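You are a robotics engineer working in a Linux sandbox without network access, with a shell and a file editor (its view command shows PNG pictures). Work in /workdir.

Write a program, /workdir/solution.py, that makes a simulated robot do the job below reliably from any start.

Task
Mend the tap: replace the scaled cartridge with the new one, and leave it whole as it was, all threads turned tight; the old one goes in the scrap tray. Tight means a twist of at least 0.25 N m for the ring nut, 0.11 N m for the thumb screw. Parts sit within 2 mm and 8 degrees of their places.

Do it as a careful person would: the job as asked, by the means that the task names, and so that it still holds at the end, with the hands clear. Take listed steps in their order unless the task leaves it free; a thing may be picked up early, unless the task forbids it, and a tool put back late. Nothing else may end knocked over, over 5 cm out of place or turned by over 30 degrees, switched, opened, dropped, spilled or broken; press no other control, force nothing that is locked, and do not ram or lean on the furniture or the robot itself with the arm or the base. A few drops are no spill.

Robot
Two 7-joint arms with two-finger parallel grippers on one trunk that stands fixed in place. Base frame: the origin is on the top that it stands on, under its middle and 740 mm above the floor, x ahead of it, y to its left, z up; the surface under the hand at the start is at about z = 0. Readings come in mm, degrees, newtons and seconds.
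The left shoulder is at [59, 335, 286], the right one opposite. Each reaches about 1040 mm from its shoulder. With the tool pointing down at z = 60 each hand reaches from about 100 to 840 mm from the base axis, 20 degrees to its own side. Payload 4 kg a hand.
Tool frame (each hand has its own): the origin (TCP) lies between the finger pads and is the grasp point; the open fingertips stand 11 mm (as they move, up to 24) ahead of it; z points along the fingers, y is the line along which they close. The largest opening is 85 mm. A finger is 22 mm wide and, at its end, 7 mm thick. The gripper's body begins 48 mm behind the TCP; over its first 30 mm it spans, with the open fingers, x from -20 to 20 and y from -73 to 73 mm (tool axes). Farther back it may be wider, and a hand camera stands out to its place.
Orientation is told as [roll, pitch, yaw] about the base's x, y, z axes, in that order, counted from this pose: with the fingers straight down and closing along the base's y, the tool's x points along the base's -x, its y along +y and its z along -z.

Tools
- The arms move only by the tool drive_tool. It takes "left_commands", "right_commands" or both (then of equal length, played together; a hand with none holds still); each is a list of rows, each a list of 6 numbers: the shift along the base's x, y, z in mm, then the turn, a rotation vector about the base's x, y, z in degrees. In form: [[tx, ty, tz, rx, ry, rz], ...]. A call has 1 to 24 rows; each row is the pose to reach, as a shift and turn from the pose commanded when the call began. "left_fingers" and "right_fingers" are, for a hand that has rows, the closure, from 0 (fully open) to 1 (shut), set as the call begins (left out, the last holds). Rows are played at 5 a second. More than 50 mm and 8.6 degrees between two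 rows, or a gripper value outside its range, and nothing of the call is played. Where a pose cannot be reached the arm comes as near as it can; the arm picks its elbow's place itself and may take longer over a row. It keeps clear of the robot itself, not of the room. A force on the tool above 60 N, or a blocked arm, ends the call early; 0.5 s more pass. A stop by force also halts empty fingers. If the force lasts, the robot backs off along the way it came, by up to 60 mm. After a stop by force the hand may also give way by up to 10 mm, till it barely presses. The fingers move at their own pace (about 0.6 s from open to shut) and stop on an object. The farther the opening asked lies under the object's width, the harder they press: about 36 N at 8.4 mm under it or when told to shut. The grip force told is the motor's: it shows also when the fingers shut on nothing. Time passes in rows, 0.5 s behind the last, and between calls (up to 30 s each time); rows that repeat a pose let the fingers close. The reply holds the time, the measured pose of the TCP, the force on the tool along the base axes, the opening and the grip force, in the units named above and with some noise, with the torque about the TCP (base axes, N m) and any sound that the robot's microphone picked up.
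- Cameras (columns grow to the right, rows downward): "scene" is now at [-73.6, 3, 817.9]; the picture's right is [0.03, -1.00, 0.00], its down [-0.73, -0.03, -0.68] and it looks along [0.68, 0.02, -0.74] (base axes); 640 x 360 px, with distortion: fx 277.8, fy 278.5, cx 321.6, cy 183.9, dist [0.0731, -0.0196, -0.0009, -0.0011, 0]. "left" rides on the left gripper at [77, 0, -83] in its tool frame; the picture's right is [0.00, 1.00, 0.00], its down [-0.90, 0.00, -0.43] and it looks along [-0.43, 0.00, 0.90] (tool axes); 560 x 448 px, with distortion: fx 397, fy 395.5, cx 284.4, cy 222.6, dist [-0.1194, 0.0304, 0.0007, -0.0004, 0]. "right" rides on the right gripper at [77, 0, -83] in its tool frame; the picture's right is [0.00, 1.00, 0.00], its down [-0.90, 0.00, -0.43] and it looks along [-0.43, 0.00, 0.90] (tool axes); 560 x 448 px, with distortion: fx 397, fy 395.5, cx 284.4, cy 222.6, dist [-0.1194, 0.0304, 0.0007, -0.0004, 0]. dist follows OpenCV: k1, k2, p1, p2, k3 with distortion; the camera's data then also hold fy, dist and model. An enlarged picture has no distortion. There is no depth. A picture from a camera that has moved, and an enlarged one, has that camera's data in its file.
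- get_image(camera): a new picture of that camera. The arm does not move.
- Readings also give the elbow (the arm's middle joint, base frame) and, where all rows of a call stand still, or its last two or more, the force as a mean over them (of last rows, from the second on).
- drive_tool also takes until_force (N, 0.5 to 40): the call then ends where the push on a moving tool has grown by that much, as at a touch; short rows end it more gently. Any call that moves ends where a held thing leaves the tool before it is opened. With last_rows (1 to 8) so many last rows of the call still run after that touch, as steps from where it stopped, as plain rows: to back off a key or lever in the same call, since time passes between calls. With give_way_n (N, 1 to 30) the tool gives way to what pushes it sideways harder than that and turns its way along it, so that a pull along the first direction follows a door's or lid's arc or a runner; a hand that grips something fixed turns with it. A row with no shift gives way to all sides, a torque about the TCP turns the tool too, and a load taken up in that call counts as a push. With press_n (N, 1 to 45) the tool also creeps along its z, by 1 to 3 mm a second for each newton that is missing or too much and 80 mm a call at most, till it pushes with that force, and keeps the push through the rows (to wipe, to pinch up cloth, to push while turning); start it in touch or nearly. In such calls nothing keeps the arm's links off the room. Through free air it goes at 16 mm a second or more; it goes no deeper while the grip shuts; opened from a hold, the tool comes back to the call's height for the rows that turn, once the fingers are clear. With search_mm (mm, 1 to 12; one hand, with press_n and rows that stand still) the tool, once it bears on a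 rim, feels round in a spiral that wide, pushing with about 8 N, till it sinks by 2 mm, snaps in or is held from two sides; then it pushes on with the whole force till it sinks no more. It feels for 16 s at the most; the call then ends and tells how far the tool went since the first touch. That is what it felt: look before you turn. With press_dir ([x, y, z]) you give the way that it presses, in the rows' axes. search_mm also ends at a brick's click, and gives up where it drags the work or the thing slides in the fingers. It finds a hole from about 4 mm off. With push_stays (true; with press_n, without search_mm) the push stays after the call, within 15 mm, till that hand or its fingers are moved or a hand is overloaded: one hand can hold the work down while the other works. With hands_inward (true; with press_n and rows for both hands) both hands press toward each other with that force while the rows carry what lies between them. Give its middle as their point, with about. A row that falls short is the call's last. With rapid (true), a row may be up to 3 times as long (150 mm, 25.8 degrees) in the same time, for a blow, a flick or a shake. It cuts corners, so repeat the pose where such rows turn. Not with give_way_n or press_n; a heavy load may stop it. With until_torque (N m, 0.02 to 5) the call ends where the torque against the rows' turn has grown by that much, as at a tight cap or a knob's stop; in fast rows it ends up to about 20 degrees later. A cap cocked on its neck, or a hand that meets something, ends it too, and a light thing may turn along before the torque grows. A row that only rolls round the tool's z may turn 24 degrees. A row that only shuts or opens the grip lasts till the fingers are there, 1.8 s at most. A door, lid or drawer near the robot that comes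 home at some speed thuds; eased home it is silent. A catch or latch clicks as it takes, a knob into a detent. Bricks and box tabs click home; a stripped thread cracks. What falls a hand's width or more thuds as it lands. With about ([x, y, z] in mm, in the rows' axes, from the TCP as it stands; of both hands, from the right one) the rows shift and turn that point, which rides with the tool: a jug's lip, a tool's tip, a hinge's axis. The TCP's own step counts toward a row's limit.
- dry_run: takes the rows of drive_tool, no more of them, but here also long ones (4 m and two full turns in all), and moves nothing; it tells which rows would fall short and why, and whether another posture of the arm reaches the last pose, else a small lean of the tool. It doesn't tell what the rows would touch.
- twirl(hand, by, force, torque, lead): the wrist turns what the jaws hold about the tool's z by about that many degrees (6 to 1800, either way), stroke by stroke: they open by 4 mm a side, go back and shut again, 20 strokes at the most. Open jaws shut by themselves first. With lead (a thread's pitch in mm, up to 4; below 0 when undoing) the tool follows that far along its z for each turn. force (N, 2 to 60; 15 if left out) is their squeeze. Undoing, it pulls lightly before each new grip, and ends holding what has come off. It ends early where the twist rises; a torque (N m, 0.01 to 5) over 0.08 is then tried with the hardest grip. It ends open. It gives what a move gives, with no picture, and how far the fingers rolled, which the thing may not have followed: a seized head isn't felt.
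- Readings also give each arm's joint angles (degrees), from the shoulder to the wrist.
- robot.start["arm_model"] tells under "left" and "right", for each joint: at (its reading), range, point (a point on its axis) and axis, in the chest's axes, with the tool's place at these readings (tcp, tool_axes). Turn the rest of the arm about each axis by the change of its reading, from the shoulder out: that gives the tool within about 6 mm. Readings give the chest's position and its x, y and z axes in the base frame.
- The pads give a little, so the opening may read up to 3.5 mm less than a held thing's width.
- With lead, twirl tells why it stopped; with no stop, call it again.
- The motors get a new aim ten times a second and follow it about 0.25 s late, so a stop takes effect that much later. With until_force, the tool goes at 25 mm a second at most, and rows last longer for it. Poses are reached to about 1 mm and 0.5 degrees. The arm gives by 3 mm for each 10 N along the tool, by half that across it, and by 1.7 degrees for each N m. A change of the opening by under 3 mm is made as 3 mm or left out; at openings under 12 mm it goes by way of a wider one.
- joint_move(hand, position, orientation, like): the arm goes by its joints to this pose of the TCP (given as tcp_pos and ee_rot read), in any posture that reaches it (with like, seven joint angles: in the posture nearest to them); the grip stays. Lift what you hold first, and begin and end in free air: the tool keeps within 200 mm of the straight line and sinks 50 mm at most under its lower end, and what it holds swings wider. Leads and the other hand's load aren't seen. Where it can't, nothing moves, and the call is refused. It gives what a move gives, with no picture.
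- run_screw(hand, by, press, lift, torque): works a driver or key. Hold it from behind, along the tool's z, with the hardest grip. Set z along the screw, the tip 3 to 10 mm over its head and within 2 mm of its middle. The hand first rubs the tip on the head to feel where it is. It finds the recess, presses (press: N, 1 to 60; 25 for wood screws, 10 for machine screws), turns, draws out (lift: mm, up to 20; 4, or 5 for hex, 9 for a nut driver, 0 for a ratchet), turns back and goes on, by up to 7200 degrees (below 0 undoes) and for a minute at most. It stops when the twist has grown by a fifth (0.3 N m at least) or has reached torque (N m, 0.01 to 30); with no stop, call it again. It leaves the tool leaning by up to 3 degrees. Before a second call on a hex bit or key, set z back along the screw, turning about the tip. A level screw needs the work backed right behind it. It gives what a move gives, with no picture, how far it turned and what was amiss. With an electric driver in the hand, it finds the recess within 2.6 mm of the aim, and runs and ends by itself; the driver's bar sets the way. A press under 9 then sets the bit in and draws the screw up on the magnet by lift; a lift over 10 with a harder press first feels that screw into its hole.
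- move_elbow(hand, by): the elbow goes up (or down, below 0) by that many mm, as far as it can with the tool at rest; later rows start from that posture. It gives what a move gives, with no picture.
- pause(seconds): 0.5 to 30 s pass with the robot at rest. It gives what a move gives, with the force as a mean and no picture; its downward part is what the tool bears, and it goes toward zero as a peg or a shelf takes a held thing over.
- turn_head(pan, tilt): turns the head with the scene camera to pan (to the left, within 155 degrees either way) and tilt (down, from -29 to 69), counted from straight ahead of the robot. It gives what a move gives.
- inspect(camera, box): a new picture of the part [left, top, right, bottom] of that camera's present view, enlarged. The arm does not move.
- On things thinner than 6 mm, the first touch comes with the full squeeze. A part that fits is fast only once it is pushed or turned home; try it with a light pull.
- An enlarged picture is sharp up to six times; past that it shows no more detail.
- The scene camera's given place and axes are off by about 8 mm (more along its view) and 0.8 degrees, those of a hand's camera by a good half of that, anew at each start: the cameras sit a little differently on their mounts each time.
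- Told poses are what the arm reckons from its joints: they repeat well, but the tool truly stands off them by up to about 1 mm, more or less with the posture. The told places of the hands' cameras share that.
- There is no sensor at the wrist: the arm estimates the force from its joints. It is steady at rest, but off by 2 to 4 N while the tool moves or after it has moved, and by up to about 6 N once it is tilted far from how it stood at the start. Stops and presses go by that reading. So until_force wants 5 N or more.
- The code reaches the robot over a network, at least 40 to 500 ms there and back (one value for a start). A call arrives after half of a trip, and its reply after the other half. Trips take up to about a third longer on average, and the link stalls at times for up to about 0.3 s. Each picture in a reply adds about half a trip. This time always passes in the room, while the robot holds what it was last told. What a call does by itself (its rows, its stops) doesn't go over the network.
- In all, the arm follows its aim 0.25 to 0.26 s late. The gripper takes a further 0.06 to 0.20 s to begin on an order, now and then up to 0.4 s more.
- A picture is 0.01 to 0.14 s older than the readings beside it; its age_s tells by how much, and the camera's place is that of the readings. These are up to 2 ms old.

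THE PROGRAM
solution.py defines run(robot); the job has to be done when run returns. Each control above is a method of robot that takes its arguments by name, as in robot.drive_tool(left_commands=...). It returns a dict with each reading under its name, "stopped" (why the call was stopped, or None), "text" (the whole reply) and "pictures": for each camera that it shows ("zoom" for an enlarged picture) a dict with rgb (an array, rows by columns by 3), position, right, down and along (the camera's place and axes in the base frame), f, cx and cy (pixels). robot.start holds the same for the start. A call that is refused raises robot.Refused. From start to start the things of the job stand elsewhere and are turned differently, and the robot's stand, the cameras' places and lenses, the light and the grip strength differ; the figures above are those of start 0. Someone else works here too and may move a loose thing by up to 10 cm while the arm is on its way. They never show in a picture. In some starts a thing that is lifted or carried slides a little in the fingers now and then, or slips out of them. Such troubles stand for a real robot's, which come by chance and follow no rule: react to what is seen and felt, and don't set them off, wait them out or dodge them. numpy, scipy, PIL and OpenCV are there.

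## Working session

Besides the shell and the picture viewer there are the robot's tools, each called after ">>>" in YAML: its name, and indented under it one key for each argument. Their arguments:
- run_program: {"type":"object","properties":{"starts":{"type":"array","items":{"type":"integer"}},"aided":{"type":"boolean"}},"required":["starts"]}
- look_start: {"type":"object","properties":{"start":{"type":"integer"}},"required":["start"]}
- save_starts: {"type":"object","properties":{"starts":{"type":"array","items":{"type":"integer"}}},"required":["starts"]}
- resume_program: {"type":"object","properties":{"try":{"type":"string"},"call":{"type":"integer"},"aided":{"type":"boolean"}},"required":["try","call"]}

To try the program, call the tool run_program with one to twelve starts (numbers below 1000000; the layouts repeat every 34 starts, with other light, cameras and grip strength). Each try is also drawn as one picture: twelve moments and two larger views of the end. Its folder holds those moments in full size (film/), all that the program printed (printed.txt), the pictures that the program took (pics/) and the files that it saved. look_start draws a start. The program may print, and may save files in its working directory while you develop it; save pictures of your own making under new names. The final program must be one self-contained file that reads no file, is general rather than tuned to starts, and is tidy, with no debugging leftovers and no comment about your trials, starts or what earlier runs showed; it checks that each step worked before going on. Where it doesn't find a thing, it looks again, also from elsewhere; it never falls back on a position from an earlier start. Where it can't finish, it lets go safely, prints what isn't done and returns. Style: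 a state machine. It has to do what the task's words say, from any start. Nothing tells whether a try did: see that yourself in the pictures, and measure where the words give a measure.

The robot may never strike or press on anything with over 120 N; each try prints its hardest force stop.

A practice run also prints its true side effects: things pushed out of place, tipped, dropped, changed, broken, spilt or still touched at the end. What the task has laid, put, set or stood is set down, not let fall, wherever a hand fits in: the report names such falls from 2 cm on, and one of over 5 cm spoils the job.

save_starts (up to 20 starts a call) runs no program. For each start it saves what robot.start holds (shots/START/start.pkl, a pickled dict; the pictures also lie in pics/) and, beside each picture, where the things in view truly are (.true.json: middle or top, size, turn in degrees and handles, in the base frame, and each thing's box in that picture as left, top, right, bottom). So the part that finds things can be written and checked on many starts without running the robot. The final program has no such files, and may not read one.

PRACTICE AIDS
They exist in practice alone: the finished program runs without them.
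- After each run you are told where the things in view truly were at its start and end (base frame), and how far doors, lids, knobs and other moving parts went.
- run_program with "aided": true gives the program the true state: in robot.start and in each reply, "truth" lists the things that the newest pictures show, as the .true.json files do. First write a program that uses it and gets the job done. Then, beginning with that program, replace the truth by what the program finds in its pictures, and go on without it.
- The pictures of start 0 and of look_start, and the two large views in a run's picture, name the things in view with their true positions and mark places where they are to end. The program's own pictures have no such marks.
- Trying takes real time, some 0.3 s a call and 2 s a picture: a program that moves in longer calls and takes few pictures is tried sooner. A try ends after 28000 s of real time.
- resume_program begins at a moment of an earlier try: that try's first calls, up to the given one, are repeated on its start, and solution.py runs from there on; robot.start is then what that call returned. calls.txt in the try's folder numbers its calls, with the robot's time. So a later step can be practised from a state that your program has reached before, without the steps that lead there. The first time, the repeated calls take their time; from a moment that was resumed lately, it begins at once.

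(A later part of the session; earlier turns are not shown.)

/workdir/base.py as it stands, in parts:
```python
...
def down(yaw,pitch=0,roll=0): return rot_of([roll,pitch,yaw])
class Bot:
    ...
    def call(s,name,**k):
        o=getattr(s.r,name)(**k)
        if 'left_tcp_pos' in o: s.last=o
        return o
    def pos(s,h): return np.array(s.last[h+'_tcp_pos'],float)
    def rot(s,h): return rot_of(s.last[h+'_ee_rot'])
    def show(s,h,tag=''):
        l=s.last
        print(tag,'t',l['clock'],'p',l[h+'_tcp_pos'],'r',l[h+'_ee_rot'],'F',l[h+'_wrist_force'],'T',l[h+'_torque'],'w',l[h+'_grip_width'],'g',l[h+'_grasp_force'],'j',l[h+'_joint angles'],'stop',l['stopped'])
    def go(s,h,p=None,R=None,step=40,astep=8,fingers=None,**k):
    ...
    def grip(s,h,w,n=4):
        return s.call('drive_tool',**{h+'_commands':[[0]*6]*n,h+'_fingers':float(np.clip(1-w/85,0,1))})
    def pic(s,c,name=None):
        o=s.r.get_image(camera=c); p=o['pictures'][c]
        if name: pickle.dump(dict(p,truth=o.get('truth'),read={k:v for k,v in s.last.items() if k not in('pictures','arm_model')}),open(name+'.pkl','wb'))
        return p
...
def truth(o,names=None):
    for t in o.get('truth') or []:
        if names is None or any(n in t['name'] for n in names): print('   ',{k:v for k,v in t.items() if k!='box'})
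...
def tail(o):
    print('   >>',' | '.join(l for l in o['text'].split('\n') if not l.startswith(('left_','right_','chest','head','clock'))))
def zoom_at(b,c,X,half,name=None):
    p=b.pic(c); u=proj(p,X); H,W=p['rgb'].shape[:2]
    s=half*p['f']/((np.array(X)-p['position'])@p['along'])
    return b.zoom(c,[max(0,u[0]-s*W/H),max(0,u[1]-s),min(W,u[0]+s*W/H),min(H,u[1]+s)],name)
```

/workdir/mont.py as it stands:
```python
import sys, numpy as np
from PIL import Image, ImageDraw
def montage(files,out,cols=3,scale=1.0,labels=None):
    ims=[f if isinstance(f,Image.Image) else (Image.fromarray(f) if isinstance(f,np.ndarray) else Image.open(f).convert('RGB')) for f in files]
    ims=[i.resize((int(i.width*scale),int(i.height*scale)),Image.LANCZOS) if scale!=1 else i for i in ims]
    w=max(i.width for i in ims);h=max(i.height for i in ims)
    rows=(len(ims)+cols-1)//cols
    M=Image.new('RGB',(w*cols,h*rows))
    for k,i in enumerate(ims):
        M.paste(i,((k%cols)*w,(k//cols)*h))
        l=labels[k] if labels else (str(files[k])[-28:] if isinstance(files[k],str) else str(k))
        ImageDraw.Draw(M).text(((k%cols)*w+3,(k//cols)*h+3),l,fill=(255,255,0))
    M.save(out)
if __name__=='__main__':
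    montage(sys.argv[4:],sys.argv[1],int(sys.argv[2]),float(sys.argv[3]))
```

>>> resume_program:
  try: "006_start0"
  call: 51
  aided: true

```text
start 0: the program ran to its end; ended at 256 s after 33 calls; force stops 0; side effects: mt dome is still touched; picture: runs/007_start0/film.png
truly, at the start (base frame, mm): new cartridge middle [532.0, -74.0, 36.0], turned 127.0 degrees; mixer handle middle [600.0, -3.0, 162.0], turned 0.0 degrees; dome cover middle [600.0, 30.0, 131.0], turned 0.0 degrees; thumb screw middle [600.0, 30.0, 169.0], turned 0.0 degrees; scrap top [890.0, 0.0, 4.0], turned 0.0 degrees; tap leaflet middle [616.0, 346.0, 133.0], turned 3.0 degrees; cartridge holder middle [385.0, 0.0, 9.0], turned 0.0 degrees
truly, at the end (base frame, mm): new cartridge middle [532.0, -74.0, 36.0], turned 127.0 degrees; mixer handle middle [499.0, -233.0, 13.0], turned 0.0 degrees; ring nut middle [600.0, 30.0, 128.0], turned 0.0 degrees; dome cover middle [599.0, 30.0, 151.0], turned 0.0 degrees; thumb screw middle [499.0, -200.0, 20.0], turned 2.0 degrees; scaled cartridge middle [600.0, 30.0, 129.0], turned 0.0 degrees; cartridge holder middle [385.0, 0.0, 9.0], turned 0.0 degrees; tap leaflet middle [616.0, 346.0, 133.0], turned 3.0 degrees; scrap tray middle [890.0, 0.0, 15.0], turned 0.0 degrees
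ight hand): the force on the tool changed by as much as was asked; the commanded pose now lies on the row's line, as far along as the tool got
   >> right joints allow a turn about the tool's z of: [300.0, -160.0] | stopped in row 17 (right hand): the force on the tool changed by as much as was asked; the commanded pose now lies on the row's line, as far along as the tool got
    {'name': 'mixer handle', 'centre': [499.0, -233.0, 13.0], 'size': [38.0, 105.0, 26.0], 'yaw': 0.0, 'tilt': 0, 'foot_top_z': [0.0, 26.0]}
    {'name': 'thumb screw', 'centre': [499.0, -200.0, 20.0], 'size': [20.0, 20.0, 24.0], 'yaw': 2.0, 'tilt': 0, 'foot_top_z': [8.0, 32.0]}
grip t 251.7 p [600.4, 29.8, 142.5] r [0.0, 0.2, -90.2] F [2.1, -0.5, -0.6] T [0.22, -0.05, 0.13] w 50.8 g 35.6 j [28.5, 55.7, -13.9, 48.9, 11.7, 76.3, 50.6] stop None
   >> right joints allow a turn about the tool's z of: [250.0, -140.0]
lift t 255.2 p [599.7, 30.1, 161.9] r [-0.1, 0.2, -90.2] F [-1.0, -1.2, -0.2] T [0.14, -0.17, 0.05] w 50.8 g 35.6 j [28.6, 54.9, -14.0, 46.9, 11.5, 79.2, 50.9] stop None
   >> right joints allow a turn about the tool's z of: [250.0, -140.0] | heard: pop
    {'name': 'new cartridge', 'centre': [532.0, -74.0, 36.0], 'size': [30.0, 30.0, 71.0], 'yaw': 127.0, 'tilt': 0, 'foot_top_z': [0.0, 71.0]}
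    {'name': 'mixer handle', 'centre': [499.0, -233.0, 13.0], 'size': [38.0, 105.0, 26.0], 'yaw': 0.0, 'tilt': 0, 'foot_top_z': [0.0, 26.0]}
    {'name': 'ring nut', 'centre': [600.0, 30.0, 128.0], 'size': [44.0, 44.0, 19.0], 'yaw': 0.0, 'tilt': 0, 'foot_top_z': [119.0, 138.0]}
    {'name': 'dome cover', 'centre': [599.0, 30.0, 151.0], 'size': [51.0, 51.0, 30.0], 'yaw': 0.0, 'tilt': 0, 'foot_top_z': [135.0, 166.0]}
    {'name': 'thumb screw', 'centre': [499.0, -200.0, 20.0], 'size': [20.0, 20.0, 24.0], 'yaw': 2.0, 'tilt': 0, 'foot_top_z': [8.0, 32.0]}
    {'name': 'scaled cartridge', 'centre': [600.0, 30.0, 129.0], 'size': [30.0, 30.0, 71.0], 'yaw': 0.0, 'tilt': 0, 'foot_top_z': [93.0, 164.0]}
    {'name': 'scrap', 'top': [890.0, 0.0, 4.0], 'size': [124.0, 94.0], 'yaw': 0.0}
    {'name': 'cartridge holder', 'centre': [385.0, 0.0, 9.0], 'size': [64.0, 64.0, 18.0], 'yaw': 0.0, 'tilt': 0, 'foot_top_z': [0.0, 18.0]}
    {'name': 'tap leaflet', 'centre': [616.0, 346.0, 133.0], 'size': [420.0, 193.0, 265.0], 'yaw': 3.0, 'tilt': 0, 'foot_top_z': [0.0, 265.0]}
    {'name': 'scrap tray', 'centre': [890.0, 0.0, 15.0], 'size': [130.0, 100.0, 30.0], 'yaw': 0.0, 'tilt': 0, 'foot_top_z': [0.0, 30.0]}
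```

```bash
cd /workdir; cut -c1-190 runs/007_start0/printed.txt | head -16; tail -34 runs/007_start0/calls.txt | tr '\n' ';';  python3 mont.py my/m.png 3 1 $(ls runs/007_start0/pics/*zoom.png) $(ls runs/007_start0/pics/*right.png | head -1)
```

```text
lower t 218.3 p [600.6, 29.6, 198.9] r [0.4, 0.0, -89.9] F [-2.8, -1.4, 0.8] T [0.19, -0.4, 0.09] w 20.0 g 36.1 j [29.8, 53.4, -11.7, 42.8, 9.6, 84.2, 52.3] stop stopped in row 13 (right han
open t 220.2 p [599.8, 29.8, 199.2] r [0.4, 0.0, -89.9] F [-0.7, -1.2, 0.1] T [0.1, -0.04, 0.18] w 60.0 g 0.0 j [29.9, 53.3, -11.7, 43.1, 9.7, 84.0, 52.2] stop None
   >> right joints allow a turn about the tool's z of: [250.0, -130.0]
    {'name': 'mixer handle', 'centre': [600.0, -4.0, 160.0], 'size': [38.0, 105.0, 26.0], 'yaw': 0.0, 'tilt': 4, 'foot_top_z': [143.0, 176.0]}
    {'name': 'thumb screw', 'centre': [600.0, 30.0, 172.0], 'size': [20.0, 20.0, 24.0], 'yaw': 0.0, 'tilt': 0, 'foot_top_z': [160.0, 184.0]}
at hub t 221.4 p [600.0, 30.4, 174.3] r [-0.1, -0.1, -89.9] F [-1.8, -1.6, 0.2] T [0.33, -0.25, -0.03] w 60.0 g 0.1 j [29.6, 54.5, -11.7, 45.1, 9.6, 81.2, 52.0] stop None
grip t 223.7 p [600.1, 30.3, 174.3] r [0.0, -0.1, -90.0] F [-2.9, -0.7, 1.4] T [0.06, -0.31, -0.02] w 38.0 g 35.7 j [29.6, 54.5, -11.7, 45.1, 9.6, 81.2, 52.0] stop None
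   >> right joints allow a turn about the tool's z of: [250.0, -130.0]
lift t 228.2 p [600.4, 30.1, 205.2] r [0.0, 0.0, -90.0] F [-0.7, -1.0, -0.5] T [0.18, -0.04, -0.03] w 38.0 g 35.8 j [29.9, 53.7, -11.8, 41.1, 9.5, 86.0, 52.4] stop None
   >> right joints allow a turn about the tool's z of: [240.0, -130.0]
    {'name': 'mixer handle', 'centre': [600.0, -4.0, 190.0], 'size': [38.0, 105.0, 26.0], 'yaw': 0.0, 'tilt': 4, 'foot_top_z': [174.0, 207.0]}
    {'name': 'dome cover', 'centre': [600.0, 30.0, 131.0], 'size': [51.0, 51.0, 30.0], 'yaw': 0.0, 'tilt': 0, 'foot_top_z': [116.0, 146.0]}
    {'name': 'thumb screw', 'centre': [600.0, 28.0, 199.0], 'size': [20.0, 20.0, 24.0], 'yaw': 2.0, 'tilt': 4, 'foot_top_z': [187.0, 212.0]}
    {'name': 'scaled cartridge', 'centre': [600.0, 30.0, 129.0], 'size': [30.0, 30.0, 71.0], 'yaw': 0.0, 'tilt': 0, 'foot_top_z': [93.0, 164.0]}
put t 238.4 p [500.0, -199.4, 26.4] r [0.0, 0.3, -89.9] F [-0.6, -0.2, 0.9] T [0.16, 0.06, 0.13] w 38.0 g 35.3 j [9.1, 43.1, -10.7, 103.5, 12.5, 34.5, 62.7] stop stopped in row 17 (right han
   >> right joints allow a turn about the tool's z of: [300.0, -160.0] | stopped in row 17 (right hand): the force on the tool changed by as much as was asked; the commanded pose now lies on
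51 214.0 s twirl;52 215.1 s pause;53 218.3 s drive_tool;54 220.2 s drive_tool;55 220.3 s get_image;56 221.4 s drive_tool;57 223.7 s drive_tool;58 223.8 s get_image;59 224.1 s inspect;60 228.2 s drive_tool;61 228.3 s get_image;62 228.5 s inspect;63 228.8 s get_image;64 230.2 s drive_tool;65 232.4 s drive_tool;66 234.2 s drive_tool;67 234.4 s get_image;68 238.4 s drive_tool;69 240.1 s drive_tool;70 241.5 s drive_tool;71 241.7 s get_image;72 241.9 s get_image;73 242.1 s inspect;74 243.6 s drive_tool;75 245.9 s drive_tool;76 247.5 s drive_tool;77 247.7 s get_image;78 247.9 s inspect;79 249.4 s drive_tool;80 251.7 s drive_tool;81 255.2 s drive_tool;82 255.3 s get_image;83 255.5 s inspect;84 255.7 s get_image;
```

View /workdir/my/m.png

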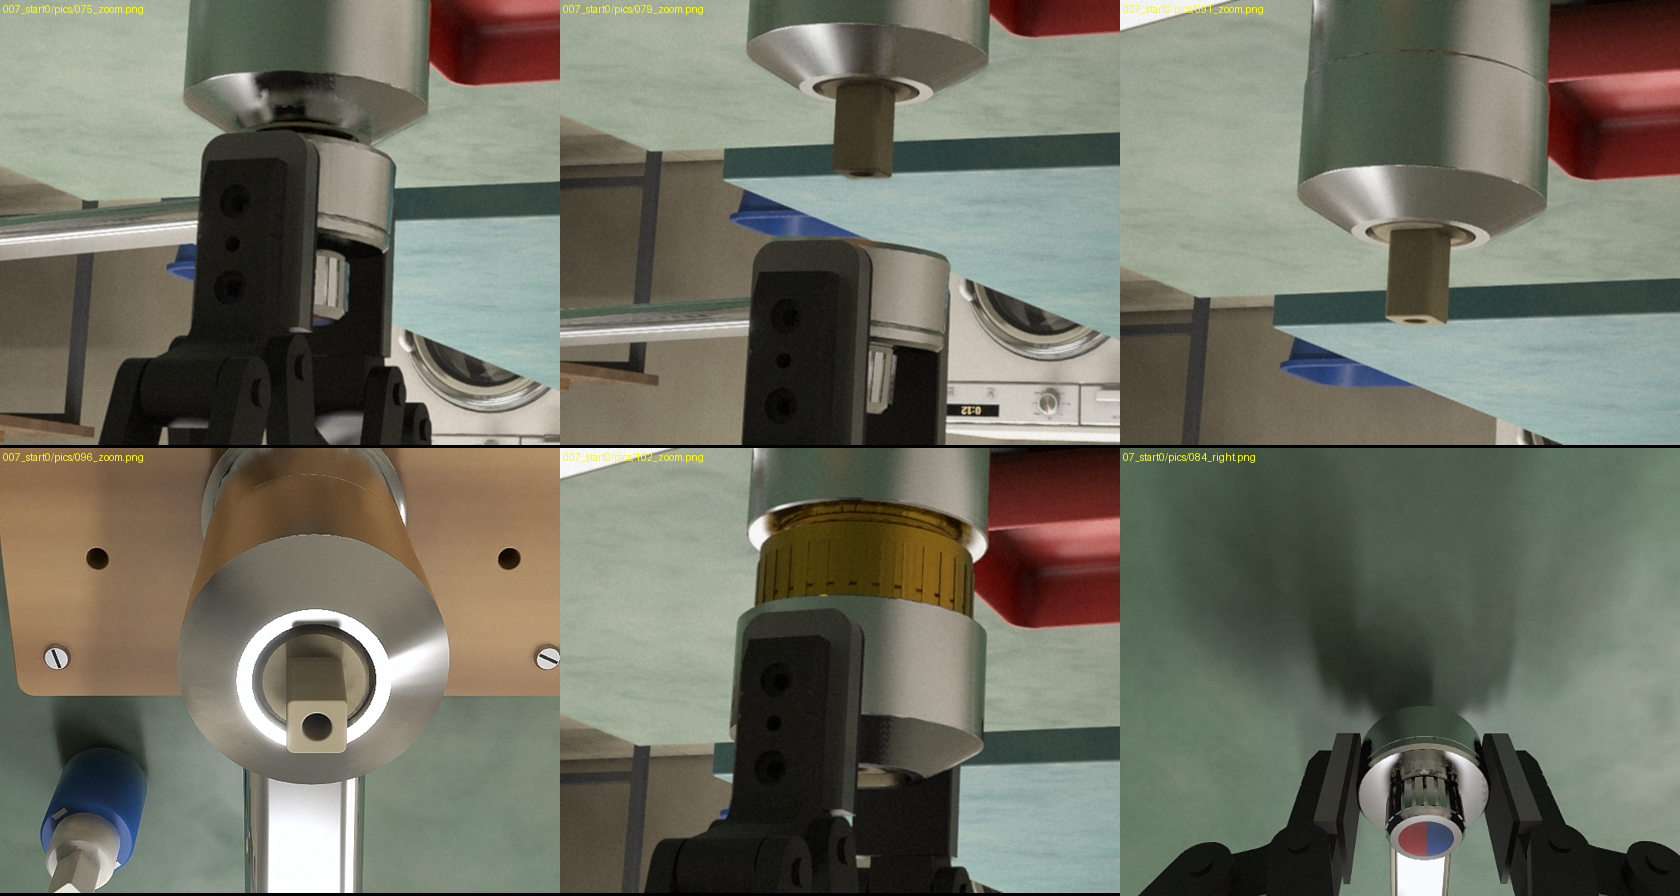

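```bash
cd /workdir; cat > e5.py <<'E'
def run(robot):
    b=Bot(robot); h='right'
    b.call('pause',seconds=0.5)
    R=down(-90); T=np.array([600,30,0.])
    Z=lambda z:T+[0,0,z]
    def park(x,y,z):
        b.go(h,Z(240),R)
        b.go(h,[x,y,240],R); b.go(h,[x,y,z+12],R)
        b.pic(h)
        o=b.go(h,[x,y,z-10],R,step=1.5,until_force=6); b.show(h,'put')
        b.grip(h,75); b.go(h,[x,y,150],R)
        truth(robot.get_image(camera=h),['dome','nut'])
        b.go(h,[x,y,240],R); b.go(h,Z(240),R)
    park(600,-200,26)
    zoom_at(b,'left',Z(135),45,'nut')
    zoom_at(b,h,Z(138),35,'nut_top')
    b.grip(h,65)
    b.go(h,Z(145),R)
    for k in range(6):
        o=b.call('twirl',hand=h,by=-480,force=40,lead=-1.5); b.show(h,'twirl'); tail(o)
        o=robot.get_image(camera='left'); truth(o,['nut'])
        if b.last['right_grasp_force']>5: break
    p=b.pos(h); R1=b.rot(h)
    b.go(h,p+[0,0,25],R1,step=3); b.show(h,'up')
    zoom_at(b,'left',Z(135),45,'nut_up')
    truth(robot.get_image(camera='left'),['nut','scaled'])
    park(400,-200,26)
    zoom_at(b,'left',Z(135),45,'cart')
    zoom_at(b,h,Z(138),35,'cart_top')
E
cat base.py e5.py > solution.py
```

```text
(no output)
```

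>>> resume_program:
  try: "007_start0"
  call: 81
  aided: true

```text
start 0: the program ran to its end; ended at 439 s after 41 calls; force stops 0; side effects: none; picture: runs/008_start0/film.png
truly, at the start (base frame, mm): new cartridge middle [532.0, -74.0, 36.0], turned 127.0 degrees; mixer handle middle [600.0, -3.0, 162.0], turned 0.0 degrees; dome cover middle [600.0, 30.0, 131.0], turned 0.0 degrees; thumb screw middle [600.0, 30.0, 169.0], turned 0.0 degrees; scrap top [890.0, 0.0, 4.0], turned 0.0 degrees; tap leaflet middle [616.0, 346.0, 133.0], turned 3.0 degrees; cartridge holder middle [385.0, 0.0, 9.0], turned 0.0 degrees
truly, at the end (base frame, mm): new cartridge middle [532.0, -74.0, 36.0], turned 127.0 degrees; mixer handle middle [499.0, -233.0, 13.0], turned 0.0 degrees; ring nut middle [400.0, -199.0, 10.0], turned 178.0 degrees; dome cover middle [599.0, -200.0, 15.0], turned 0.0 degrees; thumb screw middle [499.0, -200.0, 20.0], turned 2.0 degrees; scaled cartridge middle [600.0, 30.0, 129.0], turned 0.0 degrees; scrap top [890.0, 0.0, 4.0], turned 0.0 degrees; cartridge holder middle [385.0, 0.0, 9.0], turned 0.0 degrees; tap leaflet middle [616.0, 346.0, 133.0], turned 3.0 degrees; scrap tray middle [890.0, 0.0, 15.0], turned 0.0 degrees
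ow 12 (right hand): the force on the tool changed by as much as was asked; the commanded pose now lies on the row's line, as far along as the tool got
    {'name': 'dome cover', 'centre': [599.0, -200.0, 15.0], 'size': [51.0, 51.0, 30.0], 'yaw': 0.0, 'tilt': 0, 'foot_top_z': [0.0, 30.0]}
twirl t 321.0 p [600.5, 29.7, 146.5] r [0.4, -0.3, 30.6] F [-1.0, -0.5, 0.9] T [0.16, -0.13, 0.14] w 66.4 g 0.1 j [21.2, 58.9, -36.3, 48.3, 30.7, 79.7, 162.8] stop None
   >> fingers rolled: -480.0 | strokes: 4
    {'name': 'ring nut', 'centre': [600.0, 30.0, 130.0], 'size': [44.0, 44.0, 19.0], 'yaw': 120.0, 'tilt': 0, 'foot_top_z': [121.0, 140.0]}
twirl t 376.6 p [600.6, 29.8, 148.4] r [-0.4, 0.3, -29.0] F [-1.5, -1.8, -0.2] T [0.22, -0.16, 0.02] w 66.4 g 0.0 j [25.0, 57.4, -25.1, 46.8, 21.1, 79.6, 107.7] stop None
   >> fingers rolled: -480.0 | strokes: 4
    {'name': 'ring nut', 'centre': [600.0, 30.0, 132.0], 'size': [44.0, 44.0, 19.0], 'yaw': -120.0, 'tilt': 0, 'foot_top_z': [123.0, 142.0]}
twirl t 415.1 p [600.5, 29.0, 154.1] r [-0.5, 0.2, 21.2] F [-1.2, 0.4, -1.4] T [-0.07, -0.11, 0.01] w 44.0 g 36.0 j [22.6, 58.5, -34.0, 46.4, 29.2, 81.6, 154.3] stop it has come off its thread and is still held
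   >> fingers rolled: -410.0 | strokes: 3 | stopped: it has come off its thread and is still held
    {'name': 'ring nut', 'centre': [600.0, 29.0, 138.0], 'size': [44.0, 44.0, 19.0], 'yaw': -71.0, 'tilt': 1, 'foot_top_z': [128.0, 148.0]}
up t 418.0 p [600.6, 29.2, 179.4] r [-0.5, 0.2, 21.2] F [-1.0, -0.1, -0.2] T [0.05, -0.14, 0.06] w 44.0 g 35.6 j [23.1, 57.5, -34.1, 43.5, 28.7, 85.2, 155.2] stop None
    {'name': 'ring nut', 'centre': [600.0, 29.0, 163.0], 'size': [44.0, 44.0, 19.0], 'yaw': -71.0, 'tilt': 1, 'foot_top_z': [153.0, 173.0]}
    {'name': 'scaled cartridge', 'centre': [600.0, 30.0, 129.0], 'size': [30.0, 30.0, 71.0], 'yaw': 0.0, 'tilt': 0, 'foot_top_z': [93.0, 164.0]}
put t 430.1 p [400.7, -199.8, 25.3] r [-0.2, 0.0, -89.9] F [-1.8, 0.3, 0.6] T [-0.08, -0.26, 0.21] w 44.0 g 35.1 j [12.7, 36.8, -11.0, 121.5, 16.6, 23.2, 53.2] stop stopped in row 12 (right hand): the force on the tool changed by as much as was asked; the commanded pose now lies on the row's line, as far along as the tool got
    {'name': 'ring nut', 'centre': [400.0, -199.0, 10.0], 'size': [44.0, 44.0, 19.0], 'yaw': 178.0, 'tilt': 0, 'foot_top_z': [0.0, 19.0]}
    {'name': 'dome cover', 'centre': [599.0, -200.0, 15.0], 'size': [51.0, 51.0, 30.0], 'yaw': 0.0, 'tilt': 0, 'foot_top_z': [0.0, 30.0]}
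```

```bash
cd /workdir; tail -14 runs/008_start0/calls.txt | tr '\n' ';';  python3 mont.py my/m.png 3 1 $(ls runs/008_start0/pics/*zoom.png) $(ls runs/008_start0/pics/*right.png | tail -2 | head -1)
```

```text
109 422.3 s drive_tool;110 424.8 s drive_tool;111 426.8 s drive_tool;112 426.9 s get_image;113 430.1 s drive_tool;114 431.9 s drive_tool;115 433.6 s drive_tool;116 433.7 s get_image;117 435.2 s drive_tool;118 437.8 s drive_tool;119 437.9 s get_image;120 438.1 s inspect;121 438.3 s get_image;122 438.6 s inspect;
```

View /workdir/my/m.png

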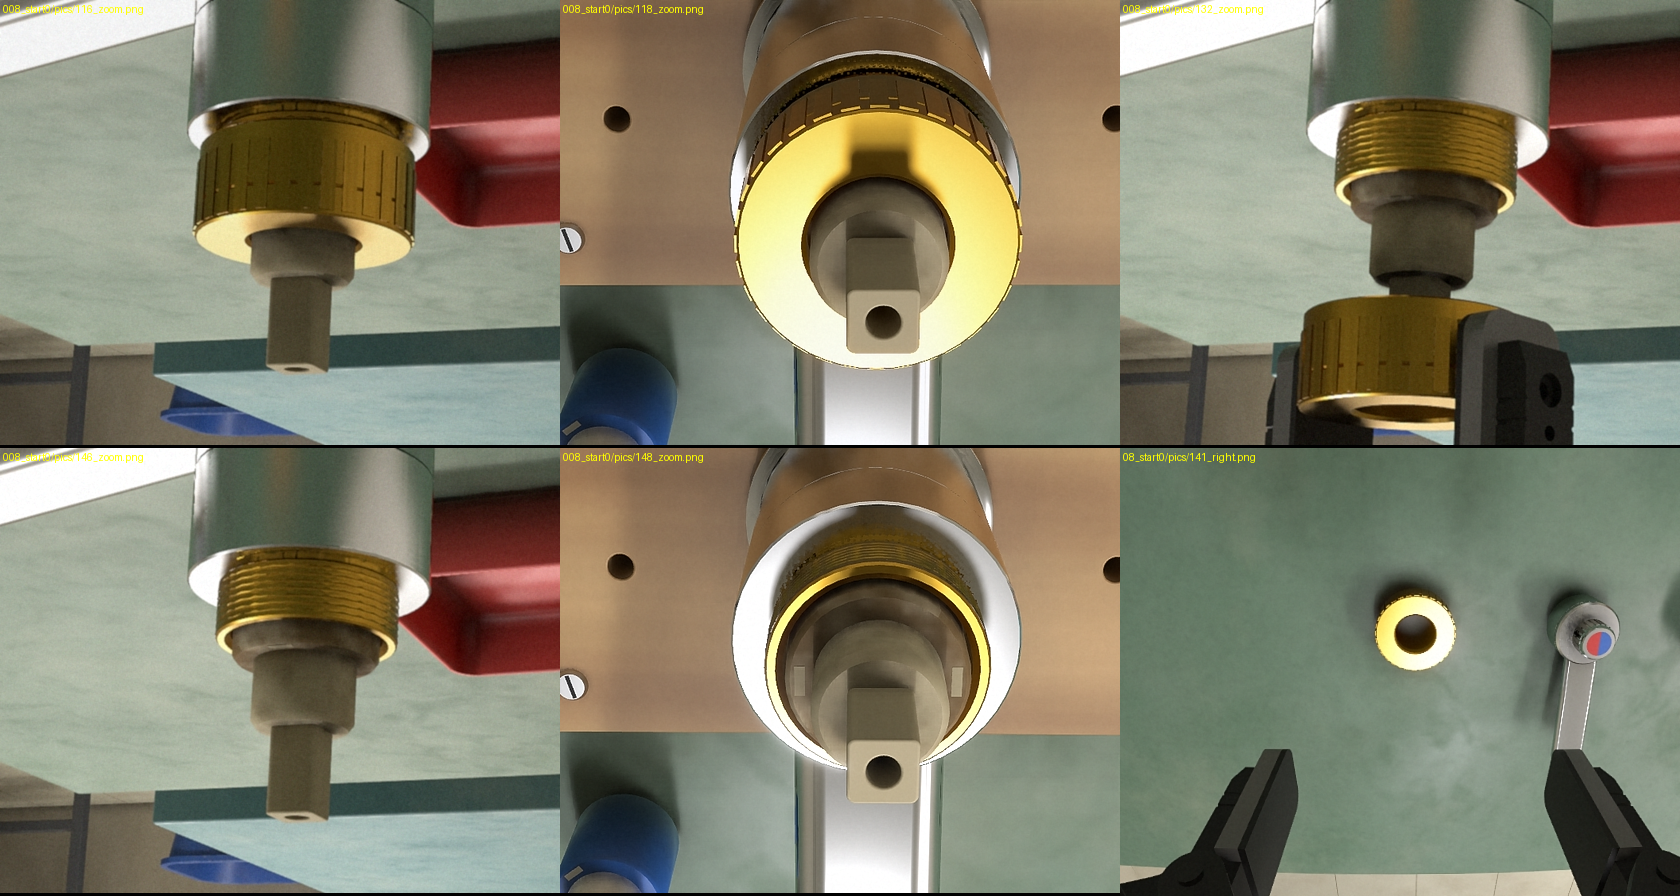

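```bash
cd /workdir; cat > e6.py <<'E'
def run(robot):
    b=Bot(robot); h='right'
    b.call('pause',seconds=0.5)
    R=down(-90); T=np.array([600,30,0.])
    Z=lambda z:T+[0,0,z]
    b.grip(h,45)
    b.go(h,Z(160),R)
    o=b.grip(h,0,6); b.show(h,'grip'); tail(o)
    for z in (164,168,175,190,215):
        o=b.go(h,Z(z),R,step=1.5,until_force=35); b.show(h,'lift'); tail(o)
        truth(robot.get_image(camera='left'),['scaled'])
    zoom_at(b,'left',Z(150),45,'old_up')
    b.go(h,Z(290),R)
    zoom_at(b,'left',Z(240),45,'old_up2')
    b.pic(h)
    b.go(h,[600,-47,260],R)
    zoom_at(b,h,Z(110),25,'bore')
    b.go(h,[385,-77,220],R)
    zoom_at(b,h,[385,0,9],35,'holder')
    b.go(h,[532,-151,220],R)
    zoom_at(b,h,[532,-74,45],25,'new')
    b.go(h,[700,-100,220],R)
    for hh in ('right','left'):
      for yaw in (-90,0,180,90):
        for pitch in (0,-20,-35):
            Rt=Rot.from_euler('y',pitch,degrees=True).as_matrix()@down(yaw)
            rv=Rot.from_matrix(Rt@b.rot(hh).T).as_rotvec(degrees=True)
            o=robot.dry_run(**{hh+'_commands':[list(map(float,np.r_[np.array([870,0,72])-b.pos(hh),rv]))]})
            print(hh,yaw,pitch,o['text'], [k for k in o])
E
cat base.py e6.py > solution.py
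```

```text
(no output)
```

>>> resume_program:
  try: "008_start0"
  call: 118
  aided: true

```text
start 0: the program ran to its end; ended at 471 s after 54 calls; force stops 0; side effects: mt worn is still touched; picture: runs/009_start0/film.png
truly, at the start (base frame, mm): new cartridge middle [532.0, -74.0, 36.0], turned 127.0 degrees; mixer handle middle [600.0, -3.0, 162.0], turned 0.0 degrees; dome cover middle [600.0, 30.0, 131.0], turned 0.0 degrees; thumb screw middle [600.0, 30.0, 169.0], turned 0.0 degrees; scrap top [890.0, 0.0, 4.0], turned 0.0 degrees; tap leaflet middle [616.0, 346.0, 133.0], turned 3.0 degrees; cartridge holder middle [385.0, 0.0, 9.0], turned 0.0 degrees
truly, at the end (base frame, mm): new cartridge middle [532.0, -74.0, 36.0], turned 127.0 degrees; mixer handle middle [499.0, -233.0, 13.0], turned 0.0 degrees; ring nut middle [400.0, -199.0, 10.0], turned 178.0 degrees; dome cover middle [599.0, -200.0, 15.0], turned 0.0 degrees; thumb screw middle [499.0, -200.0, 20.0], turned 2.0 degrees; scaled cartridge middle [700.0, -99.0, 188.0], turned 0.0 degrees; scrap top [890.0, 0.0, 4.0], turned 0.0 degrees; cartridge holder middle [385.0, 0.0, 9.0], turned 0.0 degrees; scrap tray middle [890.0, 0.0, 15.0], turned 0.0 degrees; tap leaflet middle [616.0, 346.0, 133.0], turned 3.0 degrees
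'text', 'left hand would fall short', 'truth', 'pictures']
left 0 -20 left hand would fall short: row 1 (row 1: the arm would meet the other arm; short by 94.0 mm and 7.0 degrees; no clear posture reaches the last pose from here; it does with the tool turned by [0.0, -30.0, 0.0] degrees about the base axes) ['stopped', 'text', 'left hand would fall short', 'truth', 'pictures']
left 0 -35 left hand would fall short: row 1 (row 1: the arm would meet the other arm; short by 46.0 mm and 2.0 degrees; no clear posture reaches the last pose from here; it does with the tool turned by [0.0, -15.0, 0.0] degrees about the base axes) ['stopped', 'text', 'left hand would fall short', 'truth', 'pictures']
left 180 0 left hand would fall short: row 1 (row 1: joint 4 at its end (1 is at the shoulder); short by 116.0 mm and 39.0 degrees; no clear posture reaches the last pose from here) ['stopped', 'text', 'left hand would fall short', 'truth', 'pictures']
left 180 -20 left hand would fall short: row 1 (row 1: joint 4 at its end (1 is at the shoulder); short by 46.0 mm and 15.0 degrees; no clear posture reaches the last pose from here; it does with the tool turned by [0.0, -30.0, 0.0] degrees about the base axes) ['stopped', 'text', 'left hand would fall short', 'truth', 'pictures']
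left 180 -35 left hand would fall short: row 1 (row 1: the arm would meet the other arm; short by 56.0 mm and 19.0 degrees; no clear posture reaches the last pose from here; it does with the tool turned by [0.0, -15.0, 0.0] degrees about the base axes) ['stopped', 'text', 'left hand would fall short', 'truth', 'pictures']
left 90 0 left hand would fall short: row 1 (row 1: the arm would meet the other arm; short by 163.0 mm and 38.0 degrees; no clear posture reaches the last pose from here) ['stopped', 'text', 'left hand would fall short', 'truth', 'pictures']
left 90 -20 left hand would fall short: row 1 (row 1: the arm would meet the other arm; short by 111.0 mm and 25.0 degrees; no clear posture reaches the last pose from here; it does with the tool turned by [0.0, -30.0, 0.0] degrees about the base axes) ['stopped', 'text', 'left hand would fall short', 'truth', 'pictures']
left 90 -35 left hand would fall short: row 1 (row 1: the arm would meet the other arm; short by 37.0 mm and 8.0 degrees; no clear posture reaches the last pose from here; it does with the tool turned by [0.0, -15.0, 0.0] degrees about the base axes) ['stopped', 'text', 'left hand would fall short', 'truth', 'pictures']
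```

```bash
cd /workdir; cut -c1-260 runs/009_start0/printed.txt | head -30;  python3 mont.py my/m.png 3 1 $(ls runs/009_start0/pics/*zoom.png) $(ls runs/009_start0/pics/*right.png | head -1)
```

```text
grip t 444.3 p [600.2, 29.5, 159.9] r [-0.1, -0.1, -90.4] F [-1.9, 0.6, 1.5] T [-0.02, -0.3, 0.15] w 20.8 g 35.4 j [27.7, 55.5, -16.9, 46.6, 14.1, 79.6, 49.5] stop None
   >> right joints allow a turn about the tool's z of: [250.0, -140.0]
lift t 445.5 p [599.7, 29.6, 160.9] r [0.3, -0.1, -89.9] F [-0.2, 0.1, -5.1] T [0.2, -0.05, 0.25] w 20.8 g 35.8 j [27.7, 55.0, -17.0, 47.4, 14.3, 78.9, 49.7] stop None
   >> right joints allow a turn about the tool's z of: [250.0, -140.0]
    {'name': 'scaled cartridge', 'centre': [599.0, 30.0, 130.0], 'size': [30.0, 30.0, 71.0], 'yaw': 1.0, 'tilt': 1, 'foot_top_z': [94.0, 165.0]}
lift t 447.4 p [600.2, 30.5, 168.7] r [-0.2, 0.2, -89.9] F [0.8, -1.3, -6.6] T [0.15, 0.1, -0.09] w 20.8 g 36.0 j [27.6, 55.2, -17.2, 45.7, 13.9, 80.7, 50.2] stop None
   >> right joints allow a turn about the tool's z of: [250.0, -140.0]
    {'name': 'scaled cartridge', 'centre': [599.0, 31.0, 137.0], 'size': [30.0, 30.0, 71.0], 'yaw': 1.0, 'tilt': 0, 'foot_top_z': [102.0, 173.0]}
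lift t 449.2 p [599.8, 30.0, 175.1] r [-0.3, 0.2, -89.9] F [-0.4, -1.1, -7.2] T [0.21, -0.03, -0.03] w 20.8 g 35.7 j [27.6, 54.9, -17.2, 45.0, 13.9, 81.6, 50.3] stop None
   >> right joints allow a turn about the tool's z of: [250.0, -140.0]
    {'name': 'scaled cartridge', 'centre': [599.0, 30.0, 144.0], 'size': [30.0, 30.0, 71.0], 'yaw': 1.0, 'tilt': 0, 'foot_top_z': [108.0, 179.0]}
lift t 452.1 p [600.2, 30.7, 192.6] r [0.3, -0.2, -89.9] F [-1.1, -1.3, 1.7] T [0.1, -0.23, 0.05] w 20.8 g 35.4 j [28.3, 54.3, -16.9, 43.0, 14.1, 84.0, 50.2] stop None
   >> right joints allow a turn about the tool's z of: [240.0, -130.0]
    {'name': 'scaled cartridge', 'centre': [600.0, 31.0, 161.0], 'size': [30.0, 30.0, 71.0], 'yaw': 1.0, 'tilt': 1, 'foot_top_z': [125.0, 197.0]}
lift t 455.9 p [599.9, 29.5, 215.4] r [0.3, -0.2, -89.9] F [-1.6, -1.2, -0.2] T [0.29, -0.14, -0.01] w 20.8 g 35.9 j [28.5, 53.6, -17.0, 40.1, 14.0, 87.5, 50.7] stop None
   >> right joints allow a turn about the tool's z of: [240.0, -130.0]
    {'name': 'scaled cartridge', 'centre': [600.0, 30.0, 184.0], 'size': [30.0, 30.0, 71.0], 'yaw': 1.0, 'tilt': 1, 'foot_top_z': [148.0, 220.0]}
right -90 0 right hand would fall short: row 1 (row 1: joint 4 at its end (1 is at the shoulder); short by 220.0 mm and 0.0 degrees; no clear posture reaches the last pose from here) ['stopped', 'text', 'right hand would fall short', 'truth', 'pictures']
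right -90 -20 right hand would fall short: row 1 (row 1: joint 4 at its end (1 is at the shoulder); short by 161.0 mm and 13.0 degrees; no clear posture reaches the last pose from here; it does with the tool turned by [20.0, -21.0, 7.0] degrees about the base 
right -90 -35 every row is in reach ['stopped', 'text', 'every row is in reach', 'truth', 'pictures']
right 0 0 right hand would fall short: row 1 (row 1: joint 4 at its end (1 is at the shoulder); short by 220.0 mm and 81.0 degrees; no clear posture reaches the last pose from here) ['stopped', 'text', 'right hand would fall short', 'truth', 'pictures']
right 0 -20 right hand would fall short: row 1 (row 1: joint 4 at its end (1 is at the shoulder); short by 195.0 mm and 73.0 degrees; no clear posture reaches the last pose from here; it does with the tool turned by [20.0, -21.0, 7.0] degrees about the base ax
right 0 -35 every row is in reach ['stopped', 'text', 'every row is in reach', 'truth', 'pictures']
right 180 0 right hand would fall short: row 1 (row 1: joint 4 at its end (1 is at the shoulder); short by 220.0 mm and 81.0 degrees; no clear posture reaches the last pose from here) ['stopped', 'text', 'right hand would fall short', 'truth', 'pictures']
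right 180 -20 right hand would fall short: row 1 (row 1: joint 4 at its end (1 is at the shoulder); short by 113.0 mm and 41.0 degrees; no clear posture reaches the last pose from here; it does with the tool turned by [20.0, -21.0, 7.0] degrees about the base 
right 180 -35 every row is in reach ['stopped', 'text', 'every row is in reach', 'truth', 'pictures']
right 90 0 right hand would fall short: row 1 (row 1: joint 4 at its end (1 is at the shoulder); short by 219.0 mm and 160.0 degrees; no clear posture reaches the last pose from here) ['stopped', 'text', 'right hand would fall short', 'truth', 'pictures']
right 90 -20 right hand would fall short: row 1 (row 1: joint 4 at its end (1 is at the shoulder); short by 226.0 mm and 165.0 degrees; no clear posture reaches the last pose from here; it does with the tool turned by [0.0, -30.0, 0.0] degrees about the base a
right 90 -35 right hand would fall short: row 1 (row 1: joint 4 at its end (1 is at the shoulder); short by 229.0 mm and 167.0 degrees; another posture of the arm reaches the last pose) ['stopped', 'text', 'right hand would fall short', 'truth', 'pictures']
left -90 0 left hand would fall short: row 1 (row 1: joint 4 at its end (1 is at the shoulder); short by 102.0 mm and 18.0 degrees; no clear posture reaches the last pose from here) ['stopped', 'text', 'left hand would fall short', 'truth', 'pictures']
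```

View /workdir/my/m.png

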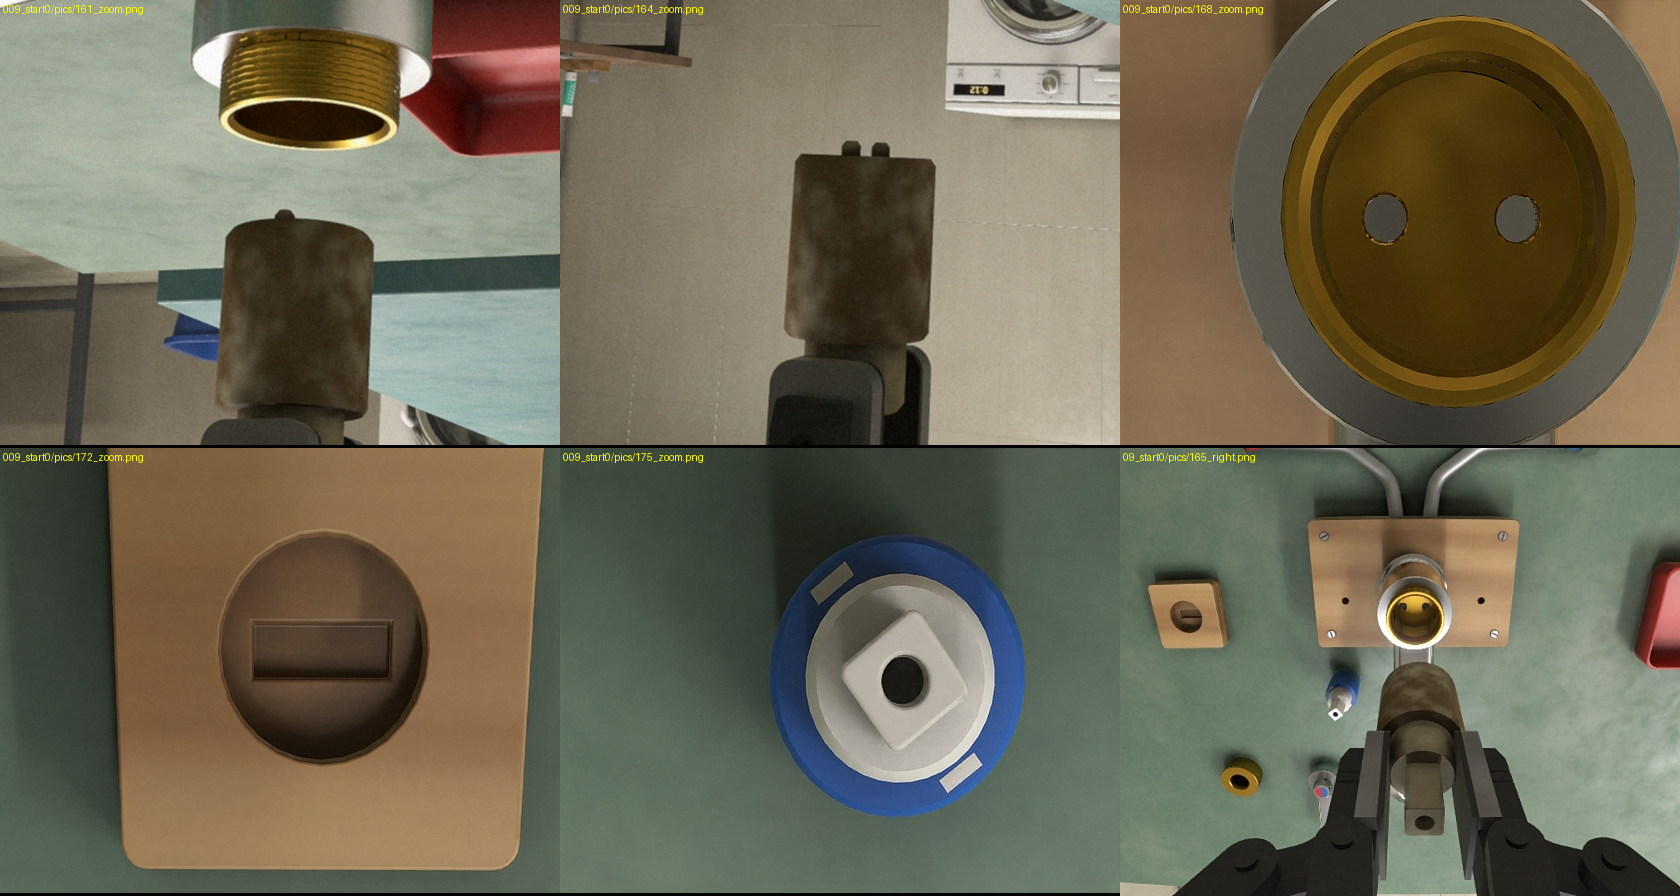

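```bash
cd /workdir; tail -32 runs/009_start0/calls.txt | head -9; cat > e7.py <<'E'
def run(robot):
    b=Bot(robot); h='right'
    b.call('pause',seconds=0.5)
    R=down(-90); T=np.array([600,30,0.])
    Z=lambda z:T+[0,0,z]
    Rt=Rot.from_euler('y',-45,degrees=True).as_matrix()@down(-90)
    b.go(h,[720,-60,220],Rt); b.show(h)
    b.go(h,[850,0,120],Rt); b.show(h)
    o=b.go(h,[850,0,40],Rt,step=4,until_force=6); b.show(h,'tray'); tail(o)
    b.pic(h)
    o=b.grip(h,50); tail(o)
    o=b.go(h,[780,-30,200],Rt); tail(o)
    truth(robot.get_image(camera=h),['scaled'])
    b.go(h,[600,-120,240],R)
    Rn=down(127-90-180)
    b.go(h,[532,-74,200],Rn); b.grip(h,45)
    b.go(h,[532,-74,67],Rn); b.show(h)
    b.pic(h)
    o=b.grip(h,0,6); b.show(h,'grip'); tail(o)
    truth(robot.get_image(camera=h),['new'])
    b.go(h,[532,-74,240],Rn)
    b.go(h,Z(240),R)
    b.go(h,Z(205),R); b.show(h)
    truth(robot.get_image(camera='left'),['new'])
    o=b.go(h,Z(170),R,step=2,until_force=6); b.show(h,'in'); tail(o)
    truth(robot.get_image(camera='left'),['new'])
    o=b.call('drive_tool',right_commands=[[0]*6]*10,press_n=20,search_mm=3); b.show(h,'press'); tail(o)
    truth(robot.get_image(camera='left'),['new'])
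    zoom_at(b,'left',Z(135),45)
    o=b.grip(h,50); b.show(h); tail(o)
    b.go(h,Z(240),R)
    truth(robot.get_image(camera='left'),['new'])
    zoom_at(b,'left',Z(135),45)
    # nut
    b.go(h,[400,-199,240],R); b.grip(h,65); b.go(h,[400,-199,26],R); b.grip(h,0,6); b.show(h)
    b.go(h,[400,-199,240],R); b.go(h,Z(240),R); b.go(h,Z(170),R)
    o=b.go(h,Z(140),R,step=1.5,until_force=6); b.show(h,'nut on'); tail(o)
    truth(robot.get_image(camera='left'),['nut'])
    for k in range(3):
        o=b.call('twirl',hand=h,by=1800,force=30,lead=1.5,torque=0.4); b.show(h,'twirl'); tail(o)
        truth(robot.get_image(camera='left'),['nut'])
        if o['stopped']: break
    zoom_at(b,'left',Z(135),45)
E
cat base.py e7.py > solution.py
```

```text
141 460.3 s inspect
142 462.4 s drive_tool
143 462.5 s get_image
144 462.8 s inspect
145 464.7 s drive_tool
146 464.8 s get_image
147 465.0 s inspect
148 467.2 s drive_tool
149 467.3 s dry_run
```

>>> resume_program:
  try: "009_start0"
  call: 148
  aided: true

```text
start 0: the program ran to its end; ended at 728 s after 47 calls; force stops 0; side effects: none; picture: runs/010_start0/film.png
truly, at the start (base frame, mm): new cartridge middle [532.0, -74.0, 36.0], turned 127.0 degrees; mixer handle middle [600.0, -3.0, 162.0], turned 0.0 degrees; dome cover middle [600.0, 30.0, 131.0], turned 0.0 degrees; thumb screw middle [600.0, 30.0, 169.0], turned 0.0 degrees; scrap top [890.0, 0.0, 4.0], turned 0.0 degrees; tap leaflet middle [616.0, 346.0, 133.0], turned 3.0 degrees; cartridge holder middle [385.0, 0.0, 9.0], turned 0.0 degrees
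truly, at the end (base frame, mm): new cartridge middle [600.0, 30.0, 144.0], turned 180.0 degrees; mixer handle middle [499.0, -233.0, 13.0], turned 0.0 degrees; ring nut middle [600.0, 30.0, 144.0], turned -54.0 degrees; dome cover middle [599.0, -200.0, 15.0], turned 0.0 degrees; thumb screw middle [499.0, -200.0, 20.0], turned 2.0 degrees; scaled cartridge middle [855.0, -1.0, 26.0], turned 13.0 degrees; scrap top [883.0, -1.0, 4.0], turned 1.0 degrees; cartridge holder middle [385.0, 0.0, 9.0], turned 0.0 degrees; tap leaflet middle [616.0, 346.0, 133.0], turned 3.0 degrees; scrap tray middle [883.0, -1.0, 15.0], turned 1.0 degrees
ht tool went since the first touch: [-0.3, 0.2, -10.5]
    {'name': 'new cartridge', 'centre': [600.0, 30.0, 145.0], 'size': [30.0, 30.0, 71.0], 'yaw': -180.0, 'tilt': 2, 'foot_top_z': [109.0, 181.0]}
 t 520.1 p [599.8, 29.4, 175.7] r [0.9, 0.2, -92.2] F [-0.8, 0.6, 1.4] T [-0.1, 0.0, 0.02] w 50.4 g 0.0 j [26.9, 54.3, -19.8, 46.9, 16.6, 80.1, 46.4] stop None
   >> right joints allow a turn about the tool's z of: [240.0, -140.0]
    {'name': 'new cartridge', 'centre': [600.0, 30.0, 145.0], 'size': [30.0, 30.0, 71.0], 'yaw': -180.0, 'tilt': 2, 'foot_top_z': [109.0, 181.0]}
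 t 530.6 p [399.8, -199.0, 25.8] r [0.1, -0.2, -90.1] F [-0.8, 0.2, 0.6] T [-0.02, -0.14, 0.15] w 44.0 g 36.2 j [11.1, 37.0, -13.7, 121.8, 21.6, 23.4, 47.8] stop None
nut on t 539.3 p [600.5, 29.7, 161.4] r [0.1, 0.2, -89.7] F [-1.7, -2.1, 0.3] T [0.21, -0.24, 0.29] w 44.0 g 35.4 j [26.3, 55.6, -20.9, 47.0, 17.4, 79.5, 48.6] stop stopped in row 11 (right hand): the force on the tool changed by as much as was asked; the commanded pose now lies on the row's line, as far along as the tool got
   >> right joints allow a turn about the tool's z of: [250.0, -140.0] | stopped in row 11 (right hand): the force on the tool changed by as much as was asked; the commanded pose now lies on the row's line, as far along as the tool got
    {'name': 'ring nut', 'centre': [600.0, 29.0, 145.0], 'size': [44.0, 44.0, 19.0], 'yaw': 179.0, 'tilt': 0, 'foot_top_z': [136.0, 155.0]}
twirl t 605.3 p [600.4, 30.1, 163.1] r [-0.8, -0.3, 39.7] F [-1.2, 0.1, 0.2] T [-0.05, -0.16, 0.09] w 65.2 g 0.1 j [43.9, 54.9, 28.0, 48.5, -22.2, 80.3, -163.5] stop None
   >> fingers rolled: 950.0 | strokes: 6
    {'name': 'ring nut', 'centre': [600.0, 30.0, 145.0], 'size': [44.0, 44.0, 19.0], 'yaw': -53.0, 'tilt': 2, 'foot_top_z': [134.0, 155.0]}
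twirl t 666.6 p [599.0, 29.9, 164.5] r [-0.8, 0.2, 39.5] F [0.1, -0.8, 0.9] T [0.09, -0.03, 0.06] w 66.4 g 0.1 j [43.9, 55.2, 28.3, 47.7, -22.3, 81.3, -163.7] stop None
   >> fingers rolled: 720.0 | strokes: 5
    {'name': 'ring nut', 'centre': [599.0, 30.0, 144.0], 'size': [44.0, 44.0, 19.0], 'yaw': -53.0, 'tilt': 2, 'foot_top_z': [134.0, 155.0]}
twirl t 727.6 p [600.2, 29.4, 164.0] r [-1.1, 0.3, 39.1] F [1.1, -1.7, 0.8] T [0.18, 0.19, 0.15] w 66.4 g 0.0 j [44.0, 55.3, 28.4, 47.4, -22.1, 81.4, -164.3] stop None
   >> fingers rolled: 720.0 | strokes: 5
    {'name': 'ring nut', 'centre': [600.0, 30.0, 144.0], 'size': [44.0, 44.0, 19.0], 'yaw': -54.0, 'tilt': 2, 'foot_top_z': [134.0, 155.0]}
```

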